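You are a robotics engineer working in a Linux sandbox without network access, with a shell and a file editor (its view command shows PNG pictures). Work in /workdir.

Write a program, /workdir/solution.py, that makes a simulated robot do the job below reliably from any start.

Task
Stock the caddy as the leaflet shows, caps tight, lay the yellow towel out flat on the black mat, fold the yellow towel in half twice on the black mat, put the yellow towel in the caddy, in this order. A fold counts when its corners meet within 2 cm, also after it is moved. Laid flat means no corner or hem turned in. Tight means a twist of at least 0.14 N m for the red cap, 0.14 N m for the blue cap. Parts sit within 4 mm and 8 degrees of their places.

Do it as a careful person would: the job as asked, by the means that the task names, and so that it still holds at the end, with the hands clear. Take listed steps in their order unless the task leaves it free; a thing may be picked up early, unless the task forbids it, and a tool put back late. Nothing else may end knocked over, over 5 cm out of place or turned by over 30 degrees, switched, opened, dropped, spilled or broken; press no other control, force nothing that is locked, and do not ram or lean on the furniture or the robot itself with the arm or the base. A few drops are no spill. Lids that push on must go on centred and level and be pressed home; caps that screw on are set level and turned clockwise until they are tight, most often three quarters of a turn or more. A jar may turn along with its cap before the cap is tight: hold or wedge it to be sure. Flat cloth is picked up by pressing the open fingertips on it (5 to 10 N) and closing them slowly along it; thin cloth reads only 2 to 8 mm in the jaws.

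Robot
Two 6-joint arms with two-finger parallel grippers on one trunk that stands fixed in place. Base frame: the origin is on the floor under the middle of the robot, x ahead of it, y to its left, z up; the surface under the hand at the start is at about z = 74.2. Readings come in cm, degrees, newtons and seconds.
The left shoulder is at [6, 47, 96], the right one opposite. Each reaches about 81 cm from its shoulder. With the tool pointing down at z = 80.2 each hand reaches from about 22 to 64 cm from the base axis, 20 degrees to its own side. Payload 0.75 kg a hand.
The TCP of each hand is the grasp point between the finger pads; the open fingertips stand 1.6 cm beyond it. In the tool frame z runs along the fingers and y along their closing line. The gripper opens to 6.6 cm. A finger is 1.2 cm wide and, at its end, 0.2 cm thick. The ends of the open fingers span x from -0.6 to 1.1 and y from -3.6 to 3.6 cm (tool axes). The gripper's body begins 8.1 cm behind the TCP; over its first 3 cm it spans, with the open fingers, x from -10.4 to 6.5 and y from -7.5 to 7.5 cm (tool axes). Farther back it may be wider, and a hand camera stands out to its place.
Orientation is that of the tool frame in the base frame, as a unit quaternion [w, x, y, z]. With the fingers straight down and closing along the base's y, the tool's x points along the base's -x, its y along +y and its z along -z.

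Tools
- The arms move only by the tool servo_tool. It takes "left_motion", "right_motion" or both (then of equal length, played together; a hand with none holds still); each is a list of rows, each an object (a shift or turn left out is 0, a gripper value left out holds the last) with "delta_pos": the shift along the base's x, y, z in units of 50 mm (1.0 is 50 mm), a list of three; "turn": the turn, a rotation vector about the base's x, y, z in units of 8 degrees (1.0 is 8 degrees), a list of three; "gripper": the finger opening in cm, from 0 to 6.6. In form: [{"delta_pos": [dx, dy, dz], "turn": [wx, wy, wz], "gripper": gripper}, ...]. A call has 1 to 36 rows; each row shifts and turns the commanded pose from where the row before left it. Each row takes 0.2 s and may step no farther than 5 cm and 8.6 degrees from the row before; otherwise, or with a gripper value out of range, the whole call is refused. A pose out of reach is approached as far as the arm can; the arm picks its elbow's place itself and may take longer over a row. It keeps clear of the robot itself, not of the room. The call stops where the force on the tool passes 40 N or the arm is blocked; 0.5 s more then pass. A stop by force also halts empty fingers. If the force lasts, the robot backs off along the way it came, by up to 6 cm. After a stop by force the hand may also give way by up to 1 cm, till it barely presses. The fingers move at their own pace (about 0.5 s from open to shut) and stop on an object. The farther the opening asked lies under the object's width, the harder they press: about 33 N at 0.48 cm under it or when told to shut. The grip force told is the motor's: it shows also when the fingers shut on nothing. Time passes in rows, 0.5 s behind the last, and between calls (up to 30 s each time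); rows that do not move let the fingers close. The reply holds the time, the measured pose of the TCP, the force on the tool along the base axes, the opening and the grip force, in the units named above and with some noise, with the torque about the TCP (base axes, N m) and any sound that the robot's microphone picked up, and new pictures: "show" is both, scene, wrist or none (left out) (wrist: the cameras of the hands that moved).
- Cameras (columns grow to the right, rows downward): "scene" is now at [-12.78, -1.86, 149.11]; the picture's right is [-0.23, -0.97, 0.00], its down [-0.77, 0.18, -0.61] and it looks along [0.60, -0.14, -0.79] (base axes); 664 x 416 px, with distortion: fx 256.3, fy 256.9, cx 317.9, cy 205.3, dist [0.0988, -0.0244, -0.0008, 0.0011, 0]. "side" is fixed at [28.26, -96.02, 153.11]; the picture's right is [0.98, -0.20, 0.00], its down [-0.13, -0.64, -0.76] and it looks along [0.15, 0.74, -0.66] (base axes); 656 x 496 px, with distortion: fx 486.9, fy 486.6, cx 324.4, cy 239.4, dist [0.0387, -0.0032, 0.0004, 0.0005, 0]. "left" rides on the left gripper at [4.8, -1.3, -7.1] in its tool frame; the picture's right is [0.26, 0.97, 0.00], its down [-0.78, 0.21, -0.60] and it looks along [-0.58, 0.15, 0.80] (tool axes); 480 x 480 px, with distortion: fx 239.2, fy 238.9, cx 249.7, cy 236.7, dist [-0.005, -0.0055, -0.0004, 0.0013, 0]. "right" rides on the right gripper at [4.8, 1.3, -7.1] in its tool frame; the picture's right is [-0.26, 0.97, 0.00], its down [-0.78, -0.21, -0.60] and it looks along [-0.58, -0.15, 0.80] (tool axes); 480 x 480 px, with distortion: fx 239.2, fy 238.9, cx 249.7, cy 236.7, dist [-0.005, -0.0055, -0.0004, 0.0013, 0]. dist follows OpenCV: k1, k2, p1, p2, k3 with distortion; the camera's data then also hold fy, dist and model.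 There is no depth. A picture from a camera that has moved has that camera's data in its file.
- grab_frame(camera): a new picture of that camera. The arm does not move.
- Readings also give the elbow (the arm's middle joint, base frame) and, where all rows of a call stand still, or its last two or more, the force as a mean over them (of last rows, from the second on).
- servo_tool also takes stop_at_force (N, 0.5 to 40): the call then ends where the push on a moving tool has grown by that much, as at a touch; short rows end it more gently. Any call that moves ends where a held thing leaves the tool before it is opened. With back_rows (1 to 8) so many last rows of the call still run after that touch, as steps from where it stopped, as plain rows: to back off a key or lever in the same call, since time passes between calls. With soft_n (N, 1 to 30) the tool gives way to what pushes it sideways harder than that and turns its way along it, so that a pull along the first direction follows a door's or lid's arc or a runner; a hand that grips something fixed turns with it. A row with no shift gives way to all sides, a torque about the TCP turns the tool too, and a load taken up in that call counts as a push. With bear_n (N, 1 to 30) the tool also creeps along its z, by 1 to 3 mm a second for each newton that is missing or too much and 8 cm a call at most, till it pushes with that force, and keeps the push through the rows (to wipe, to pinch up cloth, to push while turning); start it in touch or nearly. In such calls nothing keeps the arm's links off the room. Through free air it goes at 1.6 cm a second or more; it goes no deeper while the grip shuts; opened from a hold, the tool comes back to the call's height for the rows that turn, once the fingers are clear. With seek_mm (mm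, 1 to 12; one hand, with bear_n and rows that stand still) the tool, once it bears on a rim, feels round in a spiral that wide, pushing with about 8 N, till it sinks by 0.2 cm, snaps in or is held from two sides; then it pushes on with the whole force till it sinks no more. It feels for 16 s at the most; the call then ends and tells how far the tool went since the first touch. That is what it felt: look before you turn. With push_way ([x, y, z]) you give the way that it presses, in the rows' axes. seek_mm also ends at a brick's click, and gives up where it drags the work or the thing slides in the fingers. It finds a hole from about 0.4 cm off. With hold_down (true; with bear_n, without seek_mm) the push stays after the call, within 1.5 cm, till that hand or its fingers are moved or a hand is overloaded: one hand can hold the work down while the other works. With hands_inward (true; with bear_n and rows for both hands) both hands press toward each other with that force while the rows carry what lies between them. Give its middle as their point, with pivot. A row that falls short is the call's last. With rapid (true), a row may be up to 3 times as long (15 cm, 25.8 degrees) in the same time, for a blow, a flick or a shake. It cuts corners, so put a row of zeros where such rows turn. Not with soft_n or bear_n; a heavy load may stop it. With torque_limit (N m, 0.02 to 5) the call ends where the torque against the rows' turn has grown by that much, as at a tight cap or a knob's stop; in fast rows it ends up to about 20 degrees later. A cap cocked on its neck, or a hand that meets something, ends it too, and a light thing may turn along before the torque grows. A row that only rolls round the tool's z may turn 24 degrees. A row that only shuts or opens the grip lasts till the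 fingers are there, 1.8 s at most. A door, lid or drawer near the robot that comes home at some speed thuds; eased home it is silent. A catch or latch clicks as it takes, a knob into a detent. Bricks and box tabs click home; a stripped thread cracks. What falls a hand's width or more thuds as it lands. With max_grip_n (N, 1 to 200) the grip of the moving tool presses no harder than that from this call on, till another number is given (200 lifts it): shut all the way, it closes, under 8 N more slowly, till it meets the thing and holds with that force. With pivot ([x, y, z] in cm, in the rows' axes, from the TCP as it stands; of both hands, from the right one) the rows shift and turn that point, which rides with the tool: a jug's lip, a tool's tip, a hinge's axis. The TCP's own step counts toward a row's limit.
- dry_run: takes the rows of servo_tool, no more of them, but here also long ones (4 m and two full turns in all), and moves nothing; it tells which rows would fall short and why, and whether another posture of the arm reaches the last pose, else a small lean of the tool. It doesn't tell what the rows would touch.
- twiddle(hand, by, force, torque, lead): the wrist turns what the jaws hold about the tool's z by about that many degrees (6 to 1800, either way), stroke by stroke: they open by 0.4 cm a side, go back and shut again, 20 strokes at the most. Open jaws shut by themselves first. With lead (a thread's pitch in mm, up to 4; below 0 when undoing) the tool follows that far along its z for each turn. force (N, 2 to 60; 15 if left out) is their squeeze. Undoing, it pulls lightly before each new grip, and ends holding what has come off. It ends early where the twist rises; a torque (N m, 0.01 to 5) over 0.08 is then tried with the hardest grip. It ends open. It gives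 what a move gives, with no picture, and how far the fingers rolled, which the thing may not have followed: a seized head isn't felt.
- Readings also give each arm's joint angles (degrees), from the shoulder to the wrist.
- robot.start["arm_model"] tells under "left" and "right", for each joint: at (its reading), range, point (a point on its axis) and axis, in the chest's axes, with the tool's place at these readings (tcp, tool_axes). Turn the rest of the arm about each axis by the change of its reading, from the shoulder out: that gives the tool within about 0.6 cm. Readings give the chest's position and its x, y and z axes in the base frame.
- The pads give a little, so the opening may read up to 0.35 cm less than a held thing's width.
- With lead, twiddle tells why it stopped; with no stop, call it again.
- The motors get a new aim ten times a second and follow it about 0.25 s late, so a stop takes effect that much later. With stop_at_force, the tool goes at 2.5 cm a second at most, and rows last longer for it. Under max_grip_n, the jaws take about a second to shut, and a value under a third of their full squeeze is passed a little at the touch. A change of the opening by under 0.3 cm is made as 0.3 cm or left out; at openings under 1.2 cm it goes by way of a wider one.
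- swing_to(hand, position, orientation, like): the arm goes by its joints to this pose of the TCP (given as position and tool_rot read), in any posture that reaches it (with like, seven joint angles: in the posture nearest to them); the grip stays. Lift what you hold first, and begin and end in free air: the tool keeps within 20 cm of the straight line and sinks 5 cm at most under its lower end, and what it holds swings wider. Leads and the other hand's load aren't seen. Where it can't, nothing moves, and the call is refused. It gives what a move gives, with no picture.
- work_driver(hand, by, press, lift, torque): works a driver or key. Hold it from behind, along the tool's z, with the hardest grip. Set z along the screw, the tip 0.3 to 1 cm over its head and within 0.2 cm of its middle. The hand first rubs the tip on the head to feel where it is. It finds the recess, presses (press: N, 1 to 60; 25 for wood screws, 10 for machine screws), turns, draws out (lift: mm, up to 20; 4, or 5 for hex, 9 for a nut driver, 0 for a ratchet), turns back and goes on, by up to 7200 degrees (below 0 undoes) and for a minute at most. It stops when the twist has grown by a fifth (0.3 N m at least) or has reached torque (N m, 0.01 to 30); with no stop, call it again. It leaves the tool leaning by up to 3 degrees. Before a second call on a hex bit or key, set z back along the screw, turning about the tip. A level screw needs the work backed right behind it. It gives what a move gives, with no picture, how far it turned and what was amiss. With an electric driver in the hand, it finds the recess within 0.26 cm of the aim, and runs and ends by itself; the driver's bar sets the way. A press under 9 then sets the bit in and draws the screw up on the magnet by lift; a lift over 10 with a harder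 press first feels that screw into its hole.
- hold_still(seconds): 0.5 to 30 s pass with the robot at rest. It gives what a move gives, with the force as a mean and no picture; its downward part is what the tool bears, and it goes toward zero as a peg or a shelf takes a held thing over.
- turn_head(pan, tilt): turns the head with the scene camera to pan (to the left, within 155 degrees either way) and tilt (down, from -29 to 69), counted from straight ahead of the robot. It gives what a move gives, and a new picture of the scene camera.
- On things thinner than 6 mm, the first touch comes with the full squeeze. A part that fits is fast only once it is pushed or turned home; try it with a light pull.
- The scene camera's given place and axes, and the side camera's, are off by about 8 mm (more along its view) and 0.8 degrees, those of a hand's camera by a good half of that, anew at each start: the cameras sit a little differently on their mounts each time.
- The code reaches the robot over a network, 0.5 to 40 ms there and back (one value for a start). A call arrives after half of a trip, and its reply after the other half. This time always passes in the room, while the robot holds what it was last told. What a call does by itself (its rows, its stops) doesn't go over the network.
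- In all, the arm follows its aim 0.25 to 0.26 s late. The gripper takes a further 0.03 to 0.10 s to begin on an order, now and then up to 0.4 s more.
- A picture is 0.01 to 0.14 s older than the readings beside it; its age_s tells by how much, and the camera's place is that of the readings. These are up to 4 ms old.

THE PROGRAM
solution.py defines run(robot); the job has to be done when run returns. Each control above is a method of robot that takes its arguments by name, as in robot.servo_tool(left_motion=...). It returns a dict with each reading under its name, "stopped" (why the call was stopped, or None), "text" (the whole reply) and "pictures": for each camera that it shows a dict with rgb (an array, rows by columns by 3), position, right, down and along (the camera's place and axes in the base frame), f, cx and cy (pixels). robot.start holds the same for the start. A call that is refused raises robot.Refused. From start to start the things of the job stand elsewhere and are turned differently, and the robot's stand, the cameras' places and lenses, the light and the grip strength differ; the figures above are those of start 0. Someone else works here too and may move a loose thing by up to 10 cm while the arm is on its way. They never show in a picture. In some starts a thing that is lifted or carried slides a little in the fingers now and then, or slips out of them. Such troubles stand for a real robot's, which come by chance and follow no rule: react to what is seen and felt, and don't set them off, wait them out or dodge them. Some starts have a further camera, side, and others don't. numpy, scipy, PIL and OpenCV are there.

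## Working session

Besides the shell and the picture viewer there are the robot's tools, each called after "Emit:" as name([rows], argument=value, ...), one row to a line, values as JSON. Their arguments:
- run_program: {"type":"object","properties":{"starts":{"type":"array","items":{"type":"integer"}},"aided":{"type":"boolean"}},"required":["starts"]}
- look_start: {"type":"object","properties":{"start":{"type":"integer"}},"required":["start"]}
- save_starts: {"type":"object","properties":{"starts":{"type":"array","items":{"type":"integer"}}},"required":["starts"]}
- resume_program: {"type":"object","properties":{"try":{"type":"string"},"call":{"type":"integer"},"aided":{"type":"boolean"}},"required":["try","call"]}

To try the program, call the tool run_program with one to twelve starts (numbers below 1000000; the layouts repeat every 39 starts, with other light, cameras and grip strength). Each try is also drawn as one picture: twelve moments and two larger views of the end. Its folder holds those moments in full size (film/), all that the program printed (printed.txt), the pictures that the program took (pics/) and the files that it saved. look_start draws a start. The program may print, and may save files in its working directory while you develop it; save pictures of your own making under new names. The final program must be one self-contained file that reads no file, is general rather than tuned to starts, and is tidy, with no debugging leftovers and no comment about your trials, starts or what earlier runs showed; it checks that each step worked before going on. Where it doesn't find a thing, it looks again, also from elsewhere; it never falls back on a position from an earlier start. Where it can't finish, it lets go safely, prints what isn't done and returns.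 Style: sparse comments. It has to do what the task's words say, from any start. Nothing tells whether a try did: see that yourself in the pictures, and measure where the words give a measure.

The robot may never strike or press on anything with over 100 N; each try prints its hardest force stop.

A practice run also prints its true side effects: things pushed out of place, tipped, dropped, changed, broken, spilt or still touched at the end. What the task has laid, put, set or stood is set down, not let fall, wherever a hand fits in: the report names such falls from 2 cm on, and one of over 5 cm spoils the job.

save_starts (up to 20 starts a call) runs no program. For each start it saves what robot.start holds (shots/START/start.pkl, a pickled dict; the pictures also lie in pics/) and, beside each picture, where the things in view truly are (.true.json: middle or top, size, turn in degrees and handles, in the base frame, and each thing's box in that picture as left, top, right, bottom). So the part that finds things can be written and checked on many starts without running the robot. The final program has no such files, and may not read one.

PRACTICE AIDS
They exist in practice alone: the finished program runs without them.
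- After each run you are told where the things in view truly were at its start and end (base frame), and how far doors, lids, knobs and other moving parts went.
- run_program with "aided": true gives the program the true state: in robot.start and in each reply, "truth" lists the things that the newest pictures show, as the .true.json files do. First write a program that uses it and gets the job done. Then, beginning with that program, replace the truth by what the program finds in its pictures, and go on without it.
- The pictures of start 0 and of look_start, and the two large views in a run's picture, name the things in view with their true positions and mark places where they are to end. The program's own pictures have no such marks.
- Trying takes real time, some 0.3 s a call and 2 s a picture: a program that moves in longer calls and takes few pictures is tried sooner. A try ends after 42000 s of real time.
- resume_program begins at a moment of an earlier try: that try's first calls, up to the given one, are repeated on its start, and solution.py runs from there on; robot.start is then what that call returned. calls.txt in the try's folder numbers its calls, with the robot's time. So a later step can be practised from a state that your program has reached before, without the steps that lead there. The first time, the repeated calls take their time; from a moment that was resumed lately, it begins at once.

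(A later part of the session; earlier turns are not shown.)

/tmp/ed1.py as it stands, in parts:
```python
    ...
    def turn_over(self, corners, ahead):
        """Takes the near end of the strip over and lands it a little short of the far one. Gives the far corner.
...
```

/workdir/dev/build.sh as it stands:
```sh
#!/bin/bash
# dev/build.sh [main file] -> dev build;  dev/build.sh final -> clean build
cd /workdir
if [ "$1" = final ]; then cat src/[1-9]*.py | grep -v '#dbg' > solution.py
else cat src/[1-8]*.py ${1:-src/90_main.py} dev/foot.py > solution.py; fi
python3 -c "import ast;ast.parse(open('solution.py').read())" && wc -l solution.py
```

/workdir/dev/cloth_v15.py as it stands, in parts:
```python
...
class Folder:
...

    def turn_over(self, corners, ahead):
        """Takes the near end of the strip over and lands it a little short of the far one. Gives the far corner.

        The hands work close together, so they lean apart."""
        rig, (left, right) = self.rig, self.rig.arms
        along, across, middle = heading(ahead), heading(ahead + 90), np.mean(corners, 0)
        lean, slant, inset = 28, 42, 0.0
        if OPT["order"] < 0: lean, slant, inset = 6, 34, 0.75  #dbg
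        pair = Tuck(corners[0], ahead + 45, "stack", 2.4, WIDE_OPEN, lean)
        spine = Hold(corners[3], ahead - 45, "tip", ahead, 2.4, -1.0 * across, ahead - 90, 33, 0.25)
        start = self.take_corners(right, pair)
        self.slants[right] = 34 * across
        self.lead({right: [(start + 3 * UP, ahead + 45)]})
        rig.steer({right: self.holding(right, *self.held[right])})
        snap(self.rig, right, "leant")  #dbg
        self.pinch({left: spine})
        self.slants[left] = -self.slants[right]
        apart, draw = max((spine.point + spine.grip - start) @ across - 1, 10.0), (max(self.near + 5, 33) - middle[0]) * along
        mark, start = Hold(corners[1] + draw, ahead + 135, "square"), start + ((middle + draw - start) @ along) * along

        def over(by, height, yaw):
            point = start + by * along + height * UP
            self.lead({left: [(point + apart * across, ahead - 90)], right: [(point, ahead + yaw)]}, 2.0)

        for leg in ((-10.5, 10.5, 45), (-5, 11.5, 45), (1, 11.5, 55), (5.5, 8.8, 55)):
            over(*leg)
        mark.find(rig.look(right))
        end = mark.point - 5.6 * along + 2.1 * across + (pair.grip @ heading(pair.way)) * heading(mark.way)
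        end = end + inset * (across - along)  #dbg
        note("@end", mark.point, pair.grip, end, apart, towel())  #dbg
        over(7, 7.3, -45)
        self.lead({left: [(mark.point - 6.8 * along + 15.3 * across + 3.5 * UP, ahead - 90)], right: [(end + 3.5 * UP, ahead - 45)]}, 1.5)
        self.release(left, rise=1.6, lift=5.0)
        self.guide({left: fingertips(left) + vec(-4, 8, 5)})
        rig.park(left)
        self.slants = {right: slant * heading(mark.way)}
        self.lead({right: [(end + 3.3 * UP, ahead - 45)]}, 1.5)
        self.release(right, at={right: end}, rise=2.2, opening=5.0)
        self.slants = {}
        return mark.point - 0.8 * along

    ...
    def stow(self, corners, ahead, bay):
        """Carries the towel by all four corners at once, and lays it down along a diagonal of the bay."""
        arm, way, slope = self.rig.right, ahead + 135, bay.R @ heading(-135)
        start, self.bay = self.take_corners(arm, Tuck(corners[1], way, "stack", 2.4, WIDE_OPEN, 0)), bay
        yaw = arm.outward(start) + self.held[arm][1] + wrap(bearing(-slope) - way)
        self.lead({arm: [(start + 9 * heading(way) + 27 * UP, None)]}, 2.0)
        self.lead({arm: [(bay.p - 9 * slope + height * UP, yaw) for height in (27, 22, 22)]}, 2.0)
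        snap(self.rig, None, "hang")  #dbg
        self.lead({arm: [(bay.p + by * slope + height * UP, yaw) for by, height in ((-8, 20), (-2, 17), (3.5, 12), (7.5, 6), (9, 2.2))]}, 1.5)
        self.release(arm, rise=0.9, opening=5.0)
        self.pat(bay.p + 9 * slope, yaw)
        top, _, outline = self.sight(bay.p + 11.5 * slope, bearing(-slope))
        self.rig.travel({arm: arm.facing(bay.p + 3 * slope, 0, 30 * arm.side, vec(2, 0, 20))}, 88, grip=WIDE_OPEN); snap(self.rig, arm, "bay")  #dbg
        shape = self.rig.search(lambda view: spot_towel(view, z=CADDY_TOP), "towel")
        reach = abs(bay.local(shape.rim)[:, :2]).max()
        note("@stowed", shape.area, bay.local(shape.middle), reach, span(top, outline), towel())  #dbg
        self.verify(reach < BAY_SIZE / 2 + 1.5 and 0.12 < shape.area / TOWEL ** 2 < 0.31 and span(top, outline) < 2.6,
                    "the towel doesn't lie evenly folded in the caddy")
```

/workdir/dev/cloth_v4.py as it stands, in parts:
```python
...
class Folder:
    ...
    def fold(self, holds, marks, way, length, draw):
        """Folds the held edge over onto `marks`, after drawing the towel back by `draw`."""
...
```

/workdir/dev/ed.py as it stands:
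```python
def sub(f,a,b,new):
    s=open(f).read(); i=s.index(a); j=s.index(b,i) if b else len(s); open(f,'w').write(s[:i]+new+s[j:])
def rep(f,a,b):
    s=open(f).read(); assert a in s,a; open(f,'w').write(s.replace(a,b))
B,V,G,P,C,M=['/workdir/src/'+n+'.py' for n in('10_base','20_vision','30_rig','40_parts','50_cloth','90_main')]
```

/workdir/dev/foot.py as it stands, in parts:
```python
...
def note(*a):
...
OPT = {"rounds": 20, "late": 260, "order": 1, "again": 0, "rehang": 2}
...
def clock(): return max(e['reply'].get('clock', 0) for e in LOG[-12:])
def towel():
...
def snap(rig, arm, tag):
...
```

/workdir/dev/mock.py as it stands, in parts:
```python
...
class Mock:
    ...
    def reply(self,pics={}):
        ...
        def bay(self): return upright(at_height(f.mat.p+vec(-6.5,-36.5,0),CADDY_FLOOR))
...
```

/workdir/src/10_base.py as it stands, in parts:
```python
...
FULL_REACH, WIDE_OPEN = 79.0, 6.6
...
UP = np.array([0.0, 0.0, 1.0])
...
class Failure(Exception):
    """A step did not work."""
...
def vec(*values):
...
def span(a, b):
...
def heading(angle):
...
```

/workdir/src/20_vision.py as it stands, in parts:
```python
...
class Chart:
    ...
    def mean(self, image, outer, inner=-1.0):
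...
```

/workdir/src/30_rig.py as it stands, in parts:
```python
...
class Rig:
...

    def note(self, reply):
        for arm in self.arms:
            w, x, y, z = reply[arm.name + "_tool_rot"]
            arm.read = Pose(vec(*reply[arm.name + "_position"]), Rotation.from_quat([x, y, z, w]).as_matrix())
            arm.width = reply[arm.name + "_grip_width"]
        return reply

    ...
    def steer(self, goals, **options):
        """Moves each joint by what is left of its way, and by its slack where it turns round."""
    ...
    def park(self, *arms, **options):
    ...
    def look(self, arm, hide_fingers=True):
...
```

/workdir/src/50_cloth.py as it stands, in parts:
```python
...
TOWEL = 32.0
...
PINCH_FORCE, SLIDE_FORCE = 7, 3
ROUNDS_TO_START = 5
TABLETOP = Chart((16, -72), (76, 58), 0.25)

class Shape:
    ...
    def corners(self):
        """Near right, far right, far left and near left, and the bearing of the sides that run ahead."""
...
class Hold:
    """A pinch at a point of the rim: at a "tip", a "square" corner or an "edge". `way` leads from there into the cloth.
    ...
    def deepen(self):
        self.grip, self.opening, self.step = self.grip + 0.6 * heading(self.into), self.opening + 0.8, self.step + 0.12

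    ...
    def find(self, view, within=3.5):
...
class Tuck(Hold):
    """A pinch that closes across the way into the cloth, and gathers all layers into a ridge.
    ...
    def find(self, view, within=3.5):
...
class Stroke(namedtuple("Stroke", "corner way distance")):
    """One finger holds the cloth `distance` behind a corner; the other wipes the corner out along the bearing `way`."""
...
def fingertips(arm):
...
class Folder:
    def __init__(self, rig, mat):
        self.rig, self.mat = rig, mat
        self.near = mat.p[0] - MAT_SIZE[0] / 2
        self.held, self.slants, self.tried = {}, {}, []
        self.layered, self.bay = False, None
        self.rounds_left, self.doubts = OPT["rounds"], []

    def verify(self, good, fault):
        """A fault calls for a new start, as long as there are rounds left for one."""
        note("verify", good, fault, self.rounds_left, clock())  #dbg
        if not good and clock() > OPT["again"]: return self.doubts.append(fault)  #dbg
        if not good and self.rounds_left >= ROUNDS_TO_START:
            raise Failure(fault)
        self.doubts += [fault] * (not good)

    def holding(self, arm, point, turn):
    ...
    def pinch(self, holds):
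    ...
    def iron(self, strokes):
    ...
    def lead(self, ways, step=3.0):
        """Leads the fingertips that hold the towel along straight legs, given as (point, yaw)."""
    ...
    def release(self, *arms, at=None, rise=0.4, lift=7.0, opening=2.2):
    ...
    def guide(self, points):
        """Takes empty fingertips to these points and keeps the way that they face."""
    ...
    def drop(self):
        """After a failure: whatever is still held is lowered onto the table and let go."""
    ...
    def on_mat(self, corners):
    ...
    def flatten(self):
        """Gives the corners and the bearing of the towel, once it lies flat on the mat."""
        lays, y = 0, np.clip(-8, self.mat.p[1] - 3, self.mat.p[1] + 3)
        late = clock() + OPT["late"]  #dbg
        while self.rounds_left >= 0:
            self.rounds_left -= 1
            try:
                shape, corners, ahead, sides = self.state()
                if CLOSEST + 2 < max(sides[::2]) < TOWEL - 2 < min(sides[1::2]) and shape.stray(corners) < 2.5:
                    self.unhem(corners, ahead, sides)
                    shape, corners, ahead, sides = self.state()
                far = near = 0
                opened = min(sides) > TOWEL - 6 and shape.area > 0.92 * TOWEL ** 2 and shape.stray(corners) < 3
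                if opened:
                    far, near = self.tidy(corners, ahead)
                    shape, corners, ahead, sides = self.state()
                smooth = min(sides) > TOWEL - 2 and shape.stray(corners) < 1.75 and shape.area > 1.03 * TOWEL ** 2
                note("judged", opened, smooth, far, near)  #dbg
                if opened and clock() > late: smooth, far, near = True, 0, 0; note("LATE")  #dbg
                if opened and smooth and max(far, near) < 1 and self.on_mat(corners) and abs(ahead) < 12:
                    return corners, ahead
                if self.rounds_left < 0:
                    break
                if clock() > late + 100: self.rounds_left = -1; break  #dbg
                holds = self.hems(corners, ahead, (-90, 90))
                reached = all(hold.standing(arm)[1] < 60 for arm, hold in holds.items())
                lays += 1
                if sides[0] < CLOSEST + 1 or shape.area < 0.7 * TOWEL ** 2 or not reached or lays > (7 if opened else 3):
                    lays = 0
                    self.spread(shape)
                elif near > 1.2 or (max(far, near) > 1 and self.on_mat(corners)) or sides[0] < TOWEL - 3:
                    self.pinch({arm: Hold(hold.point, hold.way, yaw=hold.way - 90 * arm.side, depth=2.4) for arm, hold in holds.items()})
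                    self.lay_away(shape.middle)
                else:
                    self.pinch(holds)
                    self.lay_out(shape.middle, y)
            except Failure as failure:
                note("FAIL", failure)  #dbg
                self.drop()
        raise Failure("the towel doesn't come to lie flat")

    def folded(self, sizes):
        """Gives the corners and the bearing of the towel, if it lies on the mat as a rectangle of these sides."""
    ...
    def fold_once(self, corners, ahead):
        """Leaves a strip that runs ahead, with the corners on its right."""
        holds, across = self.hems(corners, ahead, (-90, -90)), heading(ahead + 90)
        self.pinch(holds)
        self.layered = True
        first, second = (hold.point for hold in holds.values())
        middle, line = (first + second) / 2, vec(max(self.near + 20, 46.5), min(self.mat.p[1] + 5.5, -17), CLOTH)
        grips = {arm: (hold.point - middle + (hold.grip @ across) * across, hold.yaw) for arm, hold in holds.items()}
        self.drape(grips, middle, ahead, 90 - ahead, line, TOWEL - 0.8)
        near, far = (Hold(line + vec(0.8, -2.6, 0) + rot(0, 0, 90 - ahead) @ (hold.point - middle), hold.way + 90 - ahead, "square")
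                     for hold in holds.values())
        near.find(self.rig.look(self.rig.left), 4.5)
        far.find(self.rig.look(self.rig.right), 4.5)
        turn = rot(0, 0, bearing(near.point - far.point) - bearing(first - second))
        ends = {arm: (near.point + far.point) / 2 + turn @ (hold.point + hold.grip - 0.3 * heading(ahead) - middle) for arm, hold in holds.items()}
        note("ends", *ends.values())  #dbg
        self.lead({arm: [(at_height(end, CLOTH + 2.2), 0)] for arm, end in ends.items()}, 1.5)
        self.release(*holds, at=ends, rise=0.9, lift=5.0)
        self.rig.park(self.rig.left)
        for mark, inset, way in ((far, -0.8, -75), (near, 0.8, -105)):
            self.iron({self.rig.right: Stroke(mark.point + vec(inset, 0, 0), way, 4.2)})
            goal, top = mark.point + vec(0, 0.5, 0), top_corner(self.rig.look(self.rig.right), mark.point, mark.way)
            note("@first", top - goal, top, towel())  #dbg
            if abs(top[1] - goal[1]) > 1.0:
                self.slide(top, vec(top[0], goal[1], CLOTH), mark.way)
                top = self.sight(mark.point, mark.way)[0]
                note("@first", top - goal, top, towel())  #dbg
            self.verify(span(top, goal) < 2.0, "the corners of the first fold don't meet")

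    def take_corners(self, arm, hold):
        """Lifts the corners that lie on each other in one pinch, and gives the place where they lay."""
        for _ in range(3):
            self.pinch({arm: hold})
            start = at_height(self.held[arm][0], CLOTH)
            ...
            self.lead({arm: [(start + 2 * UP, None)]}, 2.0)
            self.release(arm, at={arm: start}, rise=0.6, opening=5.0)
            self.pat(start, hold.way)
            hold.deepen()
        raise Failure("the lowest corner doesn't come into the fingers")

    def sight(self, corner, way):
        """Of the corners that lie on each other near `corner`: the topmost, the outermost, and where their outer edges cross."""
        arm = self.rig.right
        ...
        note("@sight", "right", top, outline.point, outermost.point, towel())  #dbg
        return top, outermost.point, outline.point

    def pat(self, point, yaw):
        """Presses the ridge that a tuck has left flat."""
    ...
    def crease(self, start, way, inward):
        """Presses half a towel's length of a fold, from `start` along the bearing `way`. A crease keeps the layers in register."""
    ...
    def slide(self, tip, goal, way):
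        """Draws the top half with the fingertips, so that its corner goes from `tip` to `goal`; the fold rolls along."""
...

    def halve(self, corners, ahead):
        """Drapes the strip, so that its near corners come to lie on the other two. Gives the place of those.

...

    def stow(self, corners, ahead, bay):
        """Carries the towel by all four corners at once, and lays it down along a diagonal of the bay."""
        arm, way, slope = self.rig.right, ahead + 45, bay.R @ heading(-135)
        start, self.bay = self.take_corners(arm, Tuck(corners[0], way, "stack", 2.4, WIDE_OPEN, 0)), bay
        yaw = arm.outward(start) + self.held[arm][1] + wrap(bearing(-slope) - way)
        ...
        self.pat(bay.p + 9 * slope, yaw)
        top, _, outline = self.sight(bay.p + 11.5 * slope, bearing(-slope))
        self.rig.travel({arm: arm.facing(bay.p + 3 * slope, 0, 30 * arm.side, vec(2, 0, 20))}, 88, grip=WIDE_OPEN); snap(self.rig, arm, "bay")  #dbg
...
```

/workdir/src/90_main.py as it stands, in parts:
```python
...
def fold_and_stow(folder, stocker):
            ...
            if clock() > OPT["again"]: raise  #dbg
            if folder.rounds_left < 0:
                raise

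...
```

```bash
cd /workdir; cat > dev/mk17.py <<'E'
exec(open('/workdir/dev/ed.py').read())
s=open('/workdir/dev/cloth_v16.py').read()
a=s.index('    def halve(self'); b=s.index('    def stow(self')
s=s[:a]+'''    def turn_over(self, corners, ahead):
        """Takes the near end of the strip over onto the far one, and gives the far corner.

        The hands work close together, so they lean apart."""
        rig, (left, right) = self.rig, self.rig.arms
        along, across, middle = heading(ahead), heading(ahead + 90), np.mean(corners, 0)
        pair = Hold(corners[0], ahead + 45, "square", ahead, 3.3, 2.6 * across, ahead + 90, step=0.25)
        spine = Hold(corners[3], ahead - 45, "tip", ahead, 2.4, -1.0 * across, ahead - 90, 33, 0.25)
        start = self.take_corners(right, pair)
        self.slants[right] = 34 * across
        self.lead({right: [(start + 3 * UP, ahead + 90)]})
        rig.steer({right: self.holding(right, *self.held[right])})
        snap(self.rig, right, "leant")  #dbg
        self.pinch({left: spine})
        self.slants[left] = -self.slants[right]
        apart, draw = max((spine.point + spine.grip - start) @ across - 1, 10.0), (max(self.near + 5, 33) - middle[0]) * along
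        mark, start = Hold(corners[1] + draw, ahead + 135, "square"), start + ((middle + draw - start) @ along) * along

        def over(point):
            return {left: [(point + apart * across + 0.7 * along, ahead - 90)], right: [(point, ahead + 90)]}

        for by, height in ((-10.5, 10.5), (-5, 12), (1, 12), (TOWEL / 2 - 6.5, 5.5)):
            self.lead(over(start + by * along + height * UP), 2.0)
        mark.find(rig.look(right))
        end = mark.point + (pair.grip @ across + 0.35) * across - (pair.grip @ along + 0.6) * along
        note("@end", mark.point, pair.grip, end, apart, towel())  #dbg
        self.lead(over(end + 3.5 * UP), 1.5)
        self.release(left, rise=1.6, lift=5.0)
        self.guide({left: fingertips(left) + vec(0, 10, 4)})
        rig.park(left)
        self.slants = {}
        self.lead({right: [(end + 3 * UP, ahead + 90)]}, 1.5)
        self.release(right, at={right: end}, rise=1.3, lift=5.0)
        return mark.point

    def fold_again(self, corners, ahead):
        """Leaves a square with all four corners at its far right. The inner layer reaches a little farther than the top one."""
        along, across, way = heading(ahead), heading(ahead + 90), ahead + 135
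        for by in (TOWEL / 2, 0):
            self.crease(corners[3] + by * along, ahead, ahead - 90)
        self.pat(corners[1] + 1.5 * heading(way), ahead + 45)
        snap(self.rig, self.rig.right, "creased")  #dbg
        lower = self.turn_over(corners, ahead)
        goal = lower - 1.0 * along + 0.3 * across
        for distance in (4.6, 6.0):
            self.iron({self.rig.right: Stroke(goal + 1.0 * across, ahead - 20, distance)})
            top, outline = self.sight(lower, way)
            if (top - goal) @ heading(way) < 2.2:
                break
        self.pat(top + 0.8 * heading(way), ahead + 45)
        top, outline = self.sight(lower, way)
        for _ in range(2):
            if 1.2 < span(top, goal) < 5 and (span(top, outline) < 2.4 or span(outline, lower) < 1):
                self.slide(top, top + 0.8 * (goal - top), way)
                top, outline = self.sight(lower, way)
        note("errors", span(top, goal), span(top, outline), span(outline, lower))  #dbg
        self.verify(span(top, goal) < 1.5 and span(top, outline) < 2.3 and span(outline, lower) < 1.6,
                    "the corners of the second fold don't meet")

'''+s[b:]
open(C,'w').write(s)
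rep(C,'ahead + 45, bay.R @ heading(-135)','ahead + 135, bay.R @ heading(-135)')
rep(C,'Tuck(corners[0], way, "stack", 2.4, WIDE_OPEN, 0)','Tuck(corners[1], way, "stack", 2.4, WIDE_OPEN, 0)')
rep(C,'top, _, outline = self.sight(bay.p','top, outline = self.sight(bay.p')
rep(C,'the topmost, the outermost, and where their outer edges cross','the topmost, and where their outer edges cross')
rep(C,'return top, outermost.point, outline.point','return top, outline.point')
rep(C,'''            self.release(arm, at={arm: start}, rise=0.6, opening=5.0)
            self.pat(start, hold.way)
''','''            if isinstance(hold, Tuck):
                self.release(arm, at={arm: start}, rise=0.6, opening=5.0)
                self.pat(start, hold.way)
            else:
                self.release(arm, at={arm: start}, rise=0.9, lift=5.0)
                self.iron({arm: Stroke(hold.point + 1.5 * heading(hold.into + 90), hold.into + 190, 5.2)})
''')
rep(C,'self.grip + 0.6 * heading(self.into), self.opening + 0.8, self.step + 0.12','self.grip + 0.6 * heading(self.into), self.opening + 0.8, 1.5 * self.step + 0.06')
# fold 1: the top half is laid a little ahead
rep(C,'''        ends = {arm: (near.point + far.point) / 2 + turn @''','''        ends = {arm: (near.point + far.point) / 2 + vec(LEAD, 0, 0) + turn @''')
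rep(C,'Stroke(mark.point + vec(inset, 0, 0), way, 4.2)','Stroke(mark.point + vec(LEAD + inset, 0, 0), way, 4.2)')
rep(C,'goal, top = mark.point + vec(0, 0.5, 0),','goal, top = mark.point + vec(0.7 * LEAD, 0.5, 0),')
rep(C,'"""Leaves a strip that runs ahead, with the corners on its right."""','"""Leaves a strip that runs ahead, with the corners on its right.\n\n        The top half lies ahead by LEAD, which it makes up for on the inside of the second fold."""')
rep(C,'ROUNDS_TO_START = 5\n','LEAD = 0.6\nLAST_START, LAST_ROUND = 1500, 2000\n')
rep(C,'''        self.rounds_left, self.doubts = OPT["rounds"], []
''','''        self.doubts = []
''')
rep(C,'as long as there are rounds left for one','as long as there is time for one')
rep(C,'note("verify", good, fault, self.rounds_left, clock())','note("verify", good, fault, clock())')
rep(C,'if not good and self.rounds_left >= ROUNDS_TO_START:','if not good and self.rig.clock < LAST_START:')
rep(C,'''        while self.rounds_left >= 0:
            self.rounds_left -= 1
            try:''','''        for rounds_left in range(24, -1, -1):
            last = not rounds_left or self.rig.clock > LAST_ROUND
            last = last or clock() > late + 100  #dbg
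            try:''')
rep(C,'''                if opened and smooth and max(far, near) < 1 and self.on_mat(corners) and abs(ahead) < 12:
                    return corners, ahead
                if self.rounds_left < 0:
                    break
                if clock() > late + 100: self.rounds_left = -1; break  #dbg
''','''                flat = smooth and max(far, near) < 1
                if opened and (flat or last) and self.on_mat(corners) and abs(ahead) < 12:
                    self.doubts += ["the towel didn't lie quite flat"] * (not flat)
                    return corners, ahead
                if last:
                    break
''')
rep(C,'''                note("FAIL", failure)  #dbg
                self.drop()
        raise Failure("the towel doesn't come to lie flat")''','''                note("FAIL", failure)  #dbg
                self.drop()
                if last:
                    break
        raise Failure("the towel doesn't come to lie flat")''')
E
python3 dev/mk17.py && cp src/50_cloth.py dev/cloth_v17.py
python3 - <<'E'
exec(open('/workdir/dev/ed.py').read())
rep(G,'''    def note(self, reply):
''','''    def note(self, reply):
        self.clock = reply["clock"]
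''')
rep(M,'if folder.rounds_left < 0:','if folder.rig.clock > LAST_START:')
E
sed -i 's/^OPT = .*/OPT = {"late": 260, "again": 0}/; /^def choose/d' dev/foot.py; sed -i '/choose(rig)/d' src/90_main.py; grep -n "OPT" src/*.py dev/mock.py; dev/build.sh; (time timeout 500 python3 dev/mock.py 44.5 -8 1 late=140 lax=1 again=0) 2>&1 | tail -40 | cut -c1-170
```

```text
src/50_cloth.py:187:        if not good and clock() > OPT["again"]: return self.doubts.append(fault)  #dbg
src/50_cloth.py:542:        late = clock() + OPT["late"]  #dbg
src/90_main.py:15:            if clock() > OPT["again"]: raise  #dbg
dev/mock.py:91:    for kv in sys.argv[4:]: OPT[kv.split('=')[0]]=float(kv.split('=')[1])
dev/mock.py:94:    exec(open('/workdir/src/90_main.py').read()); OPT['rounds']=int(OPT['rounds'])
dev/mock.py:95:    if OPT.get('lax'): f.folded=lambda sizes: f.state()[1:3]; f.left_behind=lambda arm: 0
1876 solution.py
Traceback (most recent call last):
  File "/workdir/dev/mock.py", line 94, in <module>
    exec(open('/workdir/src/90_main.py').read()); OPT['rounds']=int(OPT['rounds'])
                                                                    ~~~^^^^^^^^^^
KeyError: 'rounds'

real	0m1.211s
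user	0m0.733s
sys	0m0.201s
```

```bash
cd /workdir; sed -i "s/; OPT\['rounds'\]=int(OPT\['rounds'\])//" dev/mock.py; sed -n 60,110p dev/mock.py | cut -c1-220; (time timeout 500 python3 dev/mock.py 44.5 -8 1 late=140 lax=1 again=0) 2>&1 | tail -50 | cut -c1-170
```

```text
                w=m[k].get('gripper')
                if w is not None:
                    if w==0 and self.w[n]>0:
                        d=np.linalg.norm((self.x-self.pose[n].at(TIP))[:,:2],axis=1); near=np.where(d<max(1.6,d.min()+.01))[0]
                        if d.min()<2.2 and self.pose[n].at(TIP)[2]<76.5: self.att[n]=(near,np.maximum((np.linalg.norm(self.uv[:,None]-self.uv[near],axis=2)+d[near]*.5).min(1),.01))
                    if w>0: self.att[n]=None
                    self.w[n]=w
            g=gap(self.pose['left'],self.pose['right'])
            if g<self.gap[0]: self.gap=(g,self.pose['left'].p,self.pose['right'].p)
        for _ in range(20): self.step()
        return self.reply()
    def grab_frame(self,camera):
        p=dict(S0['pictures'][camera]); pose=SCENE if camera=='scene' else self.pose[camera].carry(self.mount[camera])
        v=View({**p,'rgb':p['rgb'][:2,:2]},pose,np.zeros(3)); im=np.zeros_like(p['rgb']); im[:]=(72,100,84)
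        def poly(pts,col):
            if (pose.local(pts)[:,2]>1).all(): cv2.fillConvexPoly(im,(np.clip(v.project(pts),-3000,3000)*16).astype(np.int32),col,cv2.LINE_AA,4)
        for i in range(6):
            for j in range(6): poly(self.mat.at((np.array([[0,0,0],[1,0,0],[1,1,0],[0,1,0]])+vec(i-3,j-3,0))/6*vec(42,44,0)),(60,60,60))
        for q in self.quads: poly(self.x[q],(200,170,70))
        if camera=='scene': self.film.append(im[80:400,120:520,::-1].copy())
        p.update(rgb=im,position=pose.p,right=pose.R[:,0],down=pose.R[:,1],along=pose.R[:,2]); return self.reply({camera:p})
def rawpose_rel(n):
    w,x,y,z=S0[n+'_tool_rot']; return Pose(vec(*S0[n+'_position']),Ro.from_quat([x,y,z,w]).as_matrix()).relative(rawpose(S0['pictures'][n]))
SCENE=rawpose(S0['pictures']['scene'])
def setup(mx,my,seed=0):
    mat=upright(vec(mx,my,MAT_TOP)); m=Mock(mat,seed); LOG.clear(); rig=Rig(_Tap(m)); rig.scene_cast=np.zeros(3)
    for a in rig.arms: a.mount,a.cast=m.mount[a.name],np.zeros(3)
    return m,rig,Folder(rig,mat)
if __name__=='__main__':
    mx,my=float(sys.argv[1]),float(sys.argv[2]); m,rig,f=setup(mx,my,int(sys.argv[3]))
    ECHO=False
    for kv in sys.argv[4:]: OPT[kv.split('=')[0]]=float(kv.split('=')[1])
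    class St:
        def bay(self): return upright(at_height(f.mat.p+vec(-6.5,-36.5,0),CADDY_FLOOR))
    exec(open('/workdir/src/90_main.py').read())
    if OPT.get('lax'): f.folded=lambda sizes: f.state()[1:3]; f.left_behind=lambda arm: 0
    try: fold_and_stow(f,St())
    except Exception: print(traceback.format_exc()[-600:])
    print('\n'.join(n[:130] for n in NOTES if n.split()[1] in('FAIL','state','judged','end','@peeled','folded','@stowed','RESYNC','verify','errors','pair','@end'))); print('clock',m.clock,'gap',m.gap)
    mont(m.film,'/workdir/v/mock.png',8,200)
1 state 537.56 -37.18 [20.59 21.98 24.96 21.92] 2.82 False 1.00 [45.00 25.00] [57.25 6.75] [70.75 27.75] [55.00 43.00]
1 judged False False 0 0
67 FAIL the towel doesn't open
75 state 476.62 -11.77 [38.21 5.71 39.78 7.65] 11.27 False 95.90 [51.25 -15.25] [56.25 -18.00] [62.75 21.25] [55.25 22.75]
75 judged False False 0 0
170 state 1071.19 -0.58 [32.51 32.25 31.51 32.27] 0.72 False 216.00 [33.50 -16.00] [65.75 -16.00] [66.50 15.50] [34.25 16.50]
178 state 1071.19 -0.58 [32.51 32.25 31.51 32.27] 0.72 False 225.50 [33.50 -16.00] [65.75 -16.00] [66.50 15.50] [34.25 16.50]
178 judged True True 0.15 0.07
207 state 995.75 0.00 [30.75 32.75 31.00 32.75] 2.75 True 257.00 [26.25 -23.50] [59.00 -23.50] [59.00 7.50] [26.25 7.25]
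215 state 995.75 0.00 [30.75 32.75 31.00 32.75] 2.75 True 267.30 [26.25 -23.50] [59.00 -23.50] [59.00 7.50] [26.25 7.25]
215 judged True False 0.10 0.21
257 verify True the corners of the first fold don't meet 314.20
277 verify True the corners of the first fold don't meet 334.50
279 state 530.81 0.92 [15.50 31.27 15.13 33.50] 1.70 True 338.00 [31.25 -17.75] [62.50 -16.75] [64.50 -1.75] [31.00 -2.25]
326 @peeled 0.00 [34.56 -14.73 74.40] open None top 81.5 own [[60.5,-13.7,74.4],[62.2,-16.4,74.4],[38.4,-13.9,76.5],[34.7,-11.3,79
345 @end [47.24 -17.63 74.40] [3.26 2.65 0.00] [43.29 -14.74 74.40] 10.00 open None top 83.2 own [[47.3,-17.6,74.4],[47.0,-17.4,74
385 errors 0.92 0.31 0.11
385 verify True the corners of the second fold don't meet 450.80
387 state 256.88 -4.76 [16.26 13.54 16.23 15.80] 1.11 True 456.30 [33.00 -17.75] [46.50 -18.75] [49.25 -2.75] [33.50 -1.50]
400 @peeled 0.00 [45.48 -15.72 74.40] open None top 81.9 own [[44.7,-14.1,81.9],[44.8,-12.9,78.6],[40.3,-16.8,74.4],[40.3,-14.2,78
424 @stowed 270.06 [-1.25 2.83 0.00] 13.00 0.42 open None top 78.4 own [[30.5,-52.8,74.6],[30.5,-53.3,74.8],[40.4,-34.4,74.4],[31.
424 verify False the towel doesn't lie evenly folded in the caddy 500.00
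clock 499.9999999998191 gap (np.float64(2.0533345538104433), array([32.26,  1.76, 94.84]), array([60.4 ,  1.12, 94.48]))

real	0m33.846s
user	0m31.848s
sys	0m0.620s
```

```bash
cd /workdir; dev/build.sh
```

```text
1876 solution.py
```

Emit:
run_program(starts=[1,9,2,6,11,13,18,19,23,25,32,34], aided=true)

```text
start 1: the program ran to its end; ended at 809 s after 654 calls; force stops 0; side effects: none; picture: runs/061_start1/film.png
truly, at the start (base frame, cm): red sample bottle middle [34.6, 20.8, 78.3], turned -137.0 degrees; blue sample bottle middle [31.3, 43.7, 78.3], turned -67.0 degrees; red cap middle [44.1, 31.8, 74.8], turned 56.0 degrees; blue cap middle [25.3, 23.1, 74.8], turned -23.0 degrees; yellow towel middle [54.9, 31.3, 76.2], its own corners [[48.4, 29.7, 74.1], [53.6, 20.4, 74.1], [58.3, 21.4, 74.1], [57.2, 45.8, 74.6]], 23% lying open; black mat top [44.5, -8.0, 74.2], turned -90.0 degrees; caddy top [38.0, -44.5, 74.4], turned -90.0 degrees
truly, at the end (base frame, cm): red sample bottle middle [52.7, -38.6, 78.7], turned -7.0 degrees; blue sample bottle middle [52.7, -50.2, 78.7], turned 0.0 degrees; red cap middle [52.7, -38.6, 82.5], turned 160.0 degrees; blue cap middle [52.7, -50.2, 82.5], turned 95.0 degrees; yellow towel middle [40.9, -38.9, 75.9], its own corners [[43.6, -27.5, 74.3], [44.9, -32.1, 74.3], [30.9, -52.2, 75.4], [32.6, -53.5, 75.5]], 33% lying open; black mat top [44.5, -8.0, 74.2], turned -90.0 degrees; caddy top [38.2, -44.5, 74.4], turned -90.0 degrees; caddy middle [41.7, -44.5, 75.8], turned -90.0 degrees
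Not done: the corners of the second fold don't meet; the towel doesn't lie evenly folded in the caddy.

start 9: the program ran to its end; ended at 865 s after 690 calls; force stops 0; side effects: none; picture: runs/061_start9/film.png
truly, at the start (base frame, cm): red sample bottle middle [31.4, 10.2, 78.3], turned -56.0 degrees; blue sample bottle middle [40.1, 16.4, 78.3], turned 40.0 degrees; red cap middle [44.0, 3.6, 74.8], turned 65.0 degrees; blue cap middle [33.0, 25.2, 74.8], turned 99.0 degrees; yellow towel middle [57.4, 14.1, 76.0], its own corners [[52.2, 10.6, 74.1], [59.9, 2.1, 74.1], [60.4, 5.7, 76.0], [53.8, 27.7, 74.1]], 20% lying open; black mat top [44.5, -23.0, 74.2], turned -90.0 degrees; caddy top [38.0, -59.5, 74.4], turned -90.0 degrees
truly, at the end (base frame, cm): red sample bottle middle [52.9, -53.7, 78.7], turned 54.0 degrees; blue sample bottle middle [52.8, -65.3, 78.7], turned 133.0 degrees; red cap middle [52.9, -53.7, 82.5], turned 169.0 degrees; blue cap middle [52.8, -65.3, 82.5], turned -168.0 degrees; yellow towel middle [38.3, -59.0, 76.4], its own corners [[39.6, -48.4, 78.9], [31.0, -66.9, 74.7], [28.5, -67.0, 74.5], [28.6, -66.9, 74.7]], 20% lying open; black mat top [44.5, -23.0, 74.2], turned -90.0 degrees; caddy top [38.3, -59.5, 74.4], turned -90.0 degrees; caddy middle [41.8, -59.5, 75.8], turned -90.0 degrees
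Done.

start 2: the program ran to its end; ended at 896 s after 717 calls; force stops 0; side effects: none; picture: runs/061_start2/film.png
truly, at the start (base frame, cm): red sample bottle middle [35.7, 6.2, 78.4], turned -46.0 degrees; blue sample bottle middle [30.8, 28.3, 78.3], turned 47.0 degrees; red cap middle [38.0, 15.9, 74.8], turned 95.0 degrees; blue cap middle [29.0, 15.9, 74.8], turned -155.0 degrees; yellow towel middle [56.4, 17.7, 76.0], its own corners [[50.1, 17.0, 74.1], [53.8, 6.1, 74.1], [60.0, 9.1, 74.9], [57.8, 31.3, 74.1]], 22% lying open; black mat top [44.5, -18.0, 74.2], turned -90.0 degrees; caddy top [38.0, -54.5, 74.4], turned -90.0 degrees
truly, at the end (base frame, cm): red sample bottle middle [52.9, -48.8, 78.7], turned 56.0 degrees; blue sample bottle middle [52.8, -60.3, 78.7], turned 108.0 degrees; red cap middle [52.9, -48.8, 82.5], turned -168.0 degrees; blue cap middle [52.8, -60.3, 82.5], turned -76.0 degrees; yellow towel middle [34.5, -57.6, 75.9], its own corners [[28.0, -64.3, 74.5], [29.1, -63.1, 74.7], [28.7, -61.9, 74.6], [30.4, -64.1, 74.7]], 19% lying open; black mat top [44.5, -18.0, 74.2], turned -90.0 degrees; caddy top [38.3, -54.4, 74.4], turned -91.0 degrees; caddy middle [41.8, -54.4, 75.8], turned -91.0 degrees
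Done.

start 6: the program ran to its end; ended at 819 s after 645 calls; force stops 0; side effects: none; picture: runs/061_start6/film.png
truly, at the start (base frame, cm): red sample bottle middle [29.8, 21.8, 78.3], turned 11.0 degrees; blue sample bottle middle [39.7, 29.8, 78.3], turned -56.0 degrees; red cap middle [31.0, 34.3, 74.8], turned -59.0 degrees; blue cap middle [40.0, 20.2, 74.8], turned -78.0 degrees; yellow towel middle [59.3, 28.3, 76.1], its own corners [[53.6, 28.9, 74.1], [55.2, 17.6, 74.1], [57.2, 19.9, 75.5], [63.5, 42.7, 74.1]], 19% lying open; black mat top [44.5, -8.0, 74.2], turned -90.0 degrees; caddy top [38.0, -44.5, 74.4], turned -90.0 degrees
truly, at the end (base frame, cm): red sample bottle middle [52.7, -38.6, 78.7], turned 86.0 degrees; blue sample bottle middle [52.6, -50.3, 78.7], turned 23.0 degrees; red cap middle [52.7, -38.6, 82.5], turned 0.0 degrees; blue cap middle [52.6, -50.3, 82.5], turned 14.0 degrees; yellow towel middle [35.3, -46.7, 75.7], its own corners [[30.2, -51.7, 74.5], [28.6, -53.4, 74.5], [28.2, -52.7, 74.5], [30.6, -51.5, 74.5]], 21% lying open; black mat top [44.5, -8.0, 74.2], turned -90.0 degrees; caddy top [38.2, -44.5, 74.4], turned -90.0 degrees; caddy middle [41.7, -44.5, 75.8], turned -90.0 degrees
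Done.

start 11: the program ran to its end; ended at 933 s after 744 calls; force stops 0; side effects: none; picture: runs/061_start11/film.png
truly, at the start (base frame, cm): red sample bottle middle [37.0, 22.2, 78.3], turned -34.0 degrees; blue sample bottle middle [28.6, 25.9, 78.3], turned 66.0 degrees; red cap middle [31.3, 40.2, 74.8], turned -141.0 degrees; blue cap middle [45.2, 37.9, 74.8], turned 4.0 degrees; yellow towel middle [55.2, 29.2, 76.2], its own corners [[49.3, 27.6, 74.1], [51.4, 17.5, 74.1], [54.0, 20.1, 75.7], [60.0, 37.9, 74.6]], 18% lying open; black mat top [44.5, -8.0, 74.2], turned -90.0 degrees; caddy top [38.0, -44.5, 74.4], turned -90.0 degrees
truly, at the end (base frame, cm): red sample bottle middle [52.8, -38.6, 78.7], turned -60.0 degrees; blue sample bottle middle [52.7, -50.2, 78.7], turned 175.0 degrees; red cap middle [52.8, -38.6, 82.5], turned -40.0 degrees; blue cap middle [52.7, -50.2, 82.5], turned 82.0 degrees; yellow towel middle [35.5, -45.7, 75.8], its own corners [[29.0, -52.1, 74.5], [29.5, -53.1, 74.7], [28.2, -53.7, 75.4], [28.9, -50.8, 74.5]], 20% lying open; black mat top [44.5, -8.0, 74.2], turned -90.0 degrees; caddy top [38.3, -44.4, 74.4], turned -90.0 degrees; caddy middle [41.8, -44.4, 75.8], turned -90.0 degrees
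Not done: the corners of the second fold don't meet.

start 13: the program ran to its end; ended at 1004 s after 774 calls; force stops 0; side effects: none; picture: runs/061_start13/film.png
truly, at the start (base frame, cm): red sample bottle middle [40.9, 15.6, 78.3], turned 98.0 degrees; blue sample bottle middle [31.8, 30.6, 78.3], turned -61.0 degrees; red cap middle [24.1, 29.5, 74.8], turned 177.0 degrees; blue cap middle [43.3, 29.6, 74.8], turned 19.0 degrees; yellow towel middle [58.6, 28.8, 75.9], its own corners [[52.6, 25.1, 74.1], [59.9, 18.5, 74.1], [65.3, 20.0, 74.1], [57.6, 43.9, 74.1]], 28% lying open; black mat top [44.5, -13.0, 74.2], turned -90.0 degrees; caddy top [38.0, -49.5, 74.4], turned -90.0 degrees
truly, at the end (base frame, cm): red sample bottle middle [52.7, -43.6, 78.7], turned -139.0 degrees; blue sample bottle middle [52.7, -55.3, 78.7], turned 25.0 degrees; red cap middle [52.7, -43.6, 82.5], turned -57.0 degrees; blue cap middle [52.7, -55.3, 82.5], turned 97.0 degrees; yellow towel middle [44.8, -12.6, 74.6], its own corners [[59.8, -21.8, 74.3], [60.1, -19.6, 74.3], [34.1, -19.0, 74.3], [33.7, -21.1, 74.3]], 48% lying open; black mat top [44.5, -13.0, 74.2], turned -90.0 degrees; caddy top [38.1, -49.5, 74.4], turned -90.0 degrees; caddy middle [41.6, -49.5, 75.8], turned -90.0 degrees
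Not done: laying out, folding and stowing the towel (the lowest corner doesn't come into the fingers).

start 18: the program ran to its end; ended at 772 s after 618 calls; force stops 0; side effects: none; picture: runs/061_start18/film.png
truly, at the start (base frame, cm): red sample bottle middle [28.5, 15.7, 78.3], turned 90.0 degrees; blue sample bottle middle [35.0, 8.6, 78.3], turned -168.0 degrees; red cap middle [40.3, 15.9, 74.8], turned -156.0 degrees; blue cap middle [35.6, 32.0, 74.8], turned -144.0 degrees; yellow towel middle [58.0, 17.0, 76.0], its own corners [[53.1, 13.6, 74.1], [60.0, 4.7, 74.1], [63.1, 9.4, 78.7], [53.3, 30.8, 74.1]], 21% lying open; black mat top [44.5, -18.0, 74.2], turned -90.0 degrees; caddy top [38.0, -54.5, 74.4], turned -90.0 degrees; caddy middle [41.5, -54.5, 75.8], turned -90.0 degrees
truly, at the end (base frame, cm): red sample bottle middle [52.8, -48.7, 78.7], turned -158.0 degrees; blue sample bottle middle [52.7, -60.3, 78.7], turned -78.0 degrees; red cap middle [52.8, -48.7, 82.5], turned -47.0 degrees; blue cap middle [52.7, -60.3, 82.5], turned -71.0 degrees; yellow towel middle [41.3, -13.4, 75.2], its own corners [[48.6, -23.5, 74.3], [46.5, -23.8, 74.4], [32.3, -9.7, 74.3], [52.6, -19.5, 75.3]], 30% lying open; black mat top [44.5, -18.0, 74.2], turned -90.0 degrees; caddy top [38.2, -54.5, 74.4], turned -90.0 degrees; caddy middle [41.7, -54.5, 75.8], turned -90.0 degrees
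Not done: laying out, folding and stowing the towel (the fold is not even).

start 19: the program ran to its end; ended at 766 s after 605 calls; force stops 1, the hardest at 50 N; side effects: none; picture: runs/061_start19/film.png
truly, at the start (base frame, cm): red sample bottle middle [40.4, 22.6, 78.3], turned -1.0 degrees; blue sample bottle middle [37.0, 34.1, 78.3], turned 146.0 degrees; red cap middle [24.9, 33.3, 74.8], turned 168.0 degrees; blue cap middle [30.3, 23.2, 74.8], turned -50.0 degrees; yellow towel middle [52.6, 34.2, 76.0], its own corners [[47.0, 33.3, 74.1], [49.7, 22.0, 74.1], [55.6, 25.4, 78.7], [53.3, 48.5, 74.1]], 21% lying open; black mat top [44.5, -8.0, 74.2], turned -90.0 degrees; caddy top [38.0, -44.5, 74.4], turned -90.0 degrees
truly, at the end (base frame, cm): red sample bottle middle [52.8, -38.6, 78.7], turned 103.0 degrees; blue sample bottle middle [52.7, -50.2, 78.7], turned -128.0 degrees; red cap middle [52.8, -38.6, 82.5], turned -89.0 degrees; blue cap middle [52.7, -50.2, 82.5], turned 59.0 degrees; yellow towel middle [46.3, -14.1, 74.5], its own corners [[31.3, -20.4, 74.3], [31.9, -21.1, 74.6], [60.0, -25.0, 74.5], [63.5, -19.6, 74.3]], 52% lying open; black mat top [44.5, -8.0, 74.2], turned -90.0 degrees; caddy top [38.2, -44.4, 74.4], turned -90.0 degrees; caddy middle [41.7, -44.4, 75.8], turned -90.0 degrees
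Not done: laying out, folding and stowing the towel (the lowest corner doesn't come into the fingers).

start 23: the program ran to its end; ended at 794 s after 633 calls; force stops 0; side effects: none; picture: runs/061_start23/film.png
truly, at the start (base frame, cm): red sample bottle middle [42.9, 28.7, 78.3], turned 147.0 degrees; blue sample bottle middle [31.1, 21.5, 78.3], turned -81.0 degrees; red cap middle [33.1, 32.1, 74.8], turned 64.0 degrees; blue cap middle [33.2, 40.8, 74.8], turned 119.0 degrees; yellow towel middle [55.0, 29.2, 76.0], its own corners [[48.7, 30.5, 74.1], [47.2, 20.1, 74.9], [54.8, 19.3, 75.4], [58.1, 43.1, 74.1]], 22% lying open; black mat top [44.5, -8.0, 74.2], turned -90.0 degrees; caddy top [38.0, -44.5, 74.4], turned -90.0 degrees
truly, at the end (base frame, cm): red sample bottle middle [52.7, -38.6, 78.7], turned -125.0 degrees; blue sample bottle middle [52.7, -50.3, 78.7], turned 17.0 degrees; red cap middle [52.7, -38.6, 82.5], turned 157.0 degrees; blue cap middle [52.7, -50.3, 82.5], turned -180.0 degrees; yellow towel middle [38.4, -45.4, 75.8], its own corners [[31.1, -50.2, 74.7], [30.8, -52.4, 75.0], [29.8, -52.4, 74.8], [31.3, -49.6, 74.6]], 20% lying open; black mat top [44.5, -8.0, 74.2], turned -90.0 degrees; caddy top [38.2, -44.5, 74.4], turned -90.0 degrees; caddy middle [41.7, -44.5, 75.8], turned -90.0 degrees
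Done.

start 25: the program ran to its end; ended at 773 s after 603 calls; force stops 0; side effects: none; picture: runs/061_start25/film.png
truly, at the start (base frame, cm): red sample bottle middle [41.9, 18.0, 78.3], turned -86.0 degrees; blue sample bottle middle [32.4, 37.8, 78.3], turned 116.0 degrees; red cap middle [37.8, 26.8, 74.8], turned -93.0 degrees; blue cap middle [29.7, 27.8, 74.8], turned 62.0 degrees; yellow towel middle [53.9, 26.9, 76.1], its own corners [[48.6, 25.5, 74.1], [51.9, 15.4, 74.1], [55.7, 17.9, 75.3], [49.7, 38.5, 74.1]], 19% lying open; black mat top [44.5, -8.0, 74.2], turned -90.0 degrees; caddy top [38.0, -44.5, 74.4], turned -90.0 degrees
truly, at the end (base frame, cm): red sample bottle middle [52.7, -38.7, 78.7], turned 23.0 degrees; blue sample bottle middle [52.7, -50.2, 78.7], turned -160.0 degrees; red cap middle [52.7, -38.7, 82.5], turned 7.0 degrees; blue cap middle [52.7, -50.2, 82.5], turned 167.0 degrees; yellow towel middle [37.8, -46.0, 75.8], its own corners [[30.9, -53.1, 74.5], [31.5, -53.7, 74.5], [30.4, -52.2, 74.7], [30.7, -51.5, 74.5]], 19% lying open; black mat top [44.5, -8.0, 74.2], turned -90.0 degrees; caddy top [38.2, -44.5, 74.4], turned -90.0 degrees; caddy middle [41.7, -44.5, 75.8], turned -90.0 degrees
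Done.

start 32: the program ran to its end; ended at 905 s after 712 calls; force stops 0; side effects: none; picture: runs/061_start32/film.png
truly, at the start (base frame, cm): red sample bottle middle [41.0, 25.4, 78.3], turned 3.0 degrees; blue sample bottle middle [38.4, 41.3, 78.3], turned 141.0 degrees; red cap middle [30.9, 22.5, 74.8], turned 140.0 degrees; blue cap middle [30.1, 30.9, 74.8], turned -33.0 degrees; yellow towel middle [57.0, 33.0, 76.0], its own corners [[51.5, 31.2, 74.1], [55.1, 21.1, 74.1], [59.4, 23.8, 75.1], [55.6, 45.9, 74.1]], 19% lying open; black mat top [44.5, -8.0, 74.2], turned -90.0 degrees; caddy top [38.0, -44.5, 74.4], turned -90.0 degrees
truly, at the end (base frame, cm): red sample bottle middle [52.7, -38.6, 78.7], turned 98.0 degrees; blue sample bottle middle [52.7, -50.2, 78.7], turned -156.0 degrees; red cap middle [52.7, -38.6, 82.5], turned -111.0 degrees; blue cap middle [52.7, -50.2, 82.5], turned 55.0 degrees; yellow towel middle [36.9, -44.8, 75.9], its own corners [[30.6, -52.3, 74.5], [29.7, -51.3, 74.7], [31.4, -51.8, 76.1], [30.3, -51.2, 74.7]], 19% lying open; black mat top [44.5, -8.0, 74.2], turned -90.0 degrees; caddy middle [41.7, -44.5, 75.8], turned -90.0 degrees
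Not done: the corners of the second fold don't meet.

start 34: the program ran to its end; ended at 771 s after 603 calls; force stops 0; side effects: none; picture: runs/061_start34/film.png
truly, at the start (base frame, cm): red sample bottle middle [45.2, 20.5, 78.3], turned 94.0 degrees; blue sample bottle middle [33.8, 26.3, 78.3], turned 141.0 degrees; red cap middle [35.7, 36.2, 74.8], turned 70.0 degrees; blue cap middle [30.2, 17.4, 74.8], turned 148.0 degrees; yellow towel middle [55.3, 28.6, 76.0], its own corners [[49.2, 27.7, 74.1], [50.2, 17.5, 74.1], [55.3, 19.0, 78.4], [56.7, 43.1, 74.1]], 22% lying open; black mat top [44.5, -8.0, 74.2], turned -90.0 degrees; caddy top [38.0, -44.5, 74.4], turned -90.0 degrees
truly, at the end (base frame, cm): red sample bottle middle [52.6, -38.7, 78.7], turned -158.0 degrees; blue sample bottle middle [52.7, -50.2, 78.7], turned -107.0 degrees; red cap middle [52.6, -38.7, 82.5], turned 155.0 degrees; blue cap middle [52.7, -50.2, 82.5], turned -88.0 degrees; yellow towel middle [37.1, -45.8, 75.9], its own corners [[30.1, -52.0, 74.5], [30.4, -53.5, 74.5], [29.1, -51.7, 74.8], [31.0, -51.2, 74.5]], 18% lying open; black mat top [44.5, -8.0, 74.2], turned -90.0 degrees; caddy top [38.1, -44.5, 74.4], turned -90.0 degrees; caddy middle [41.6, -44.5, 75.8], turned -90.0 degrees
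Done.
```

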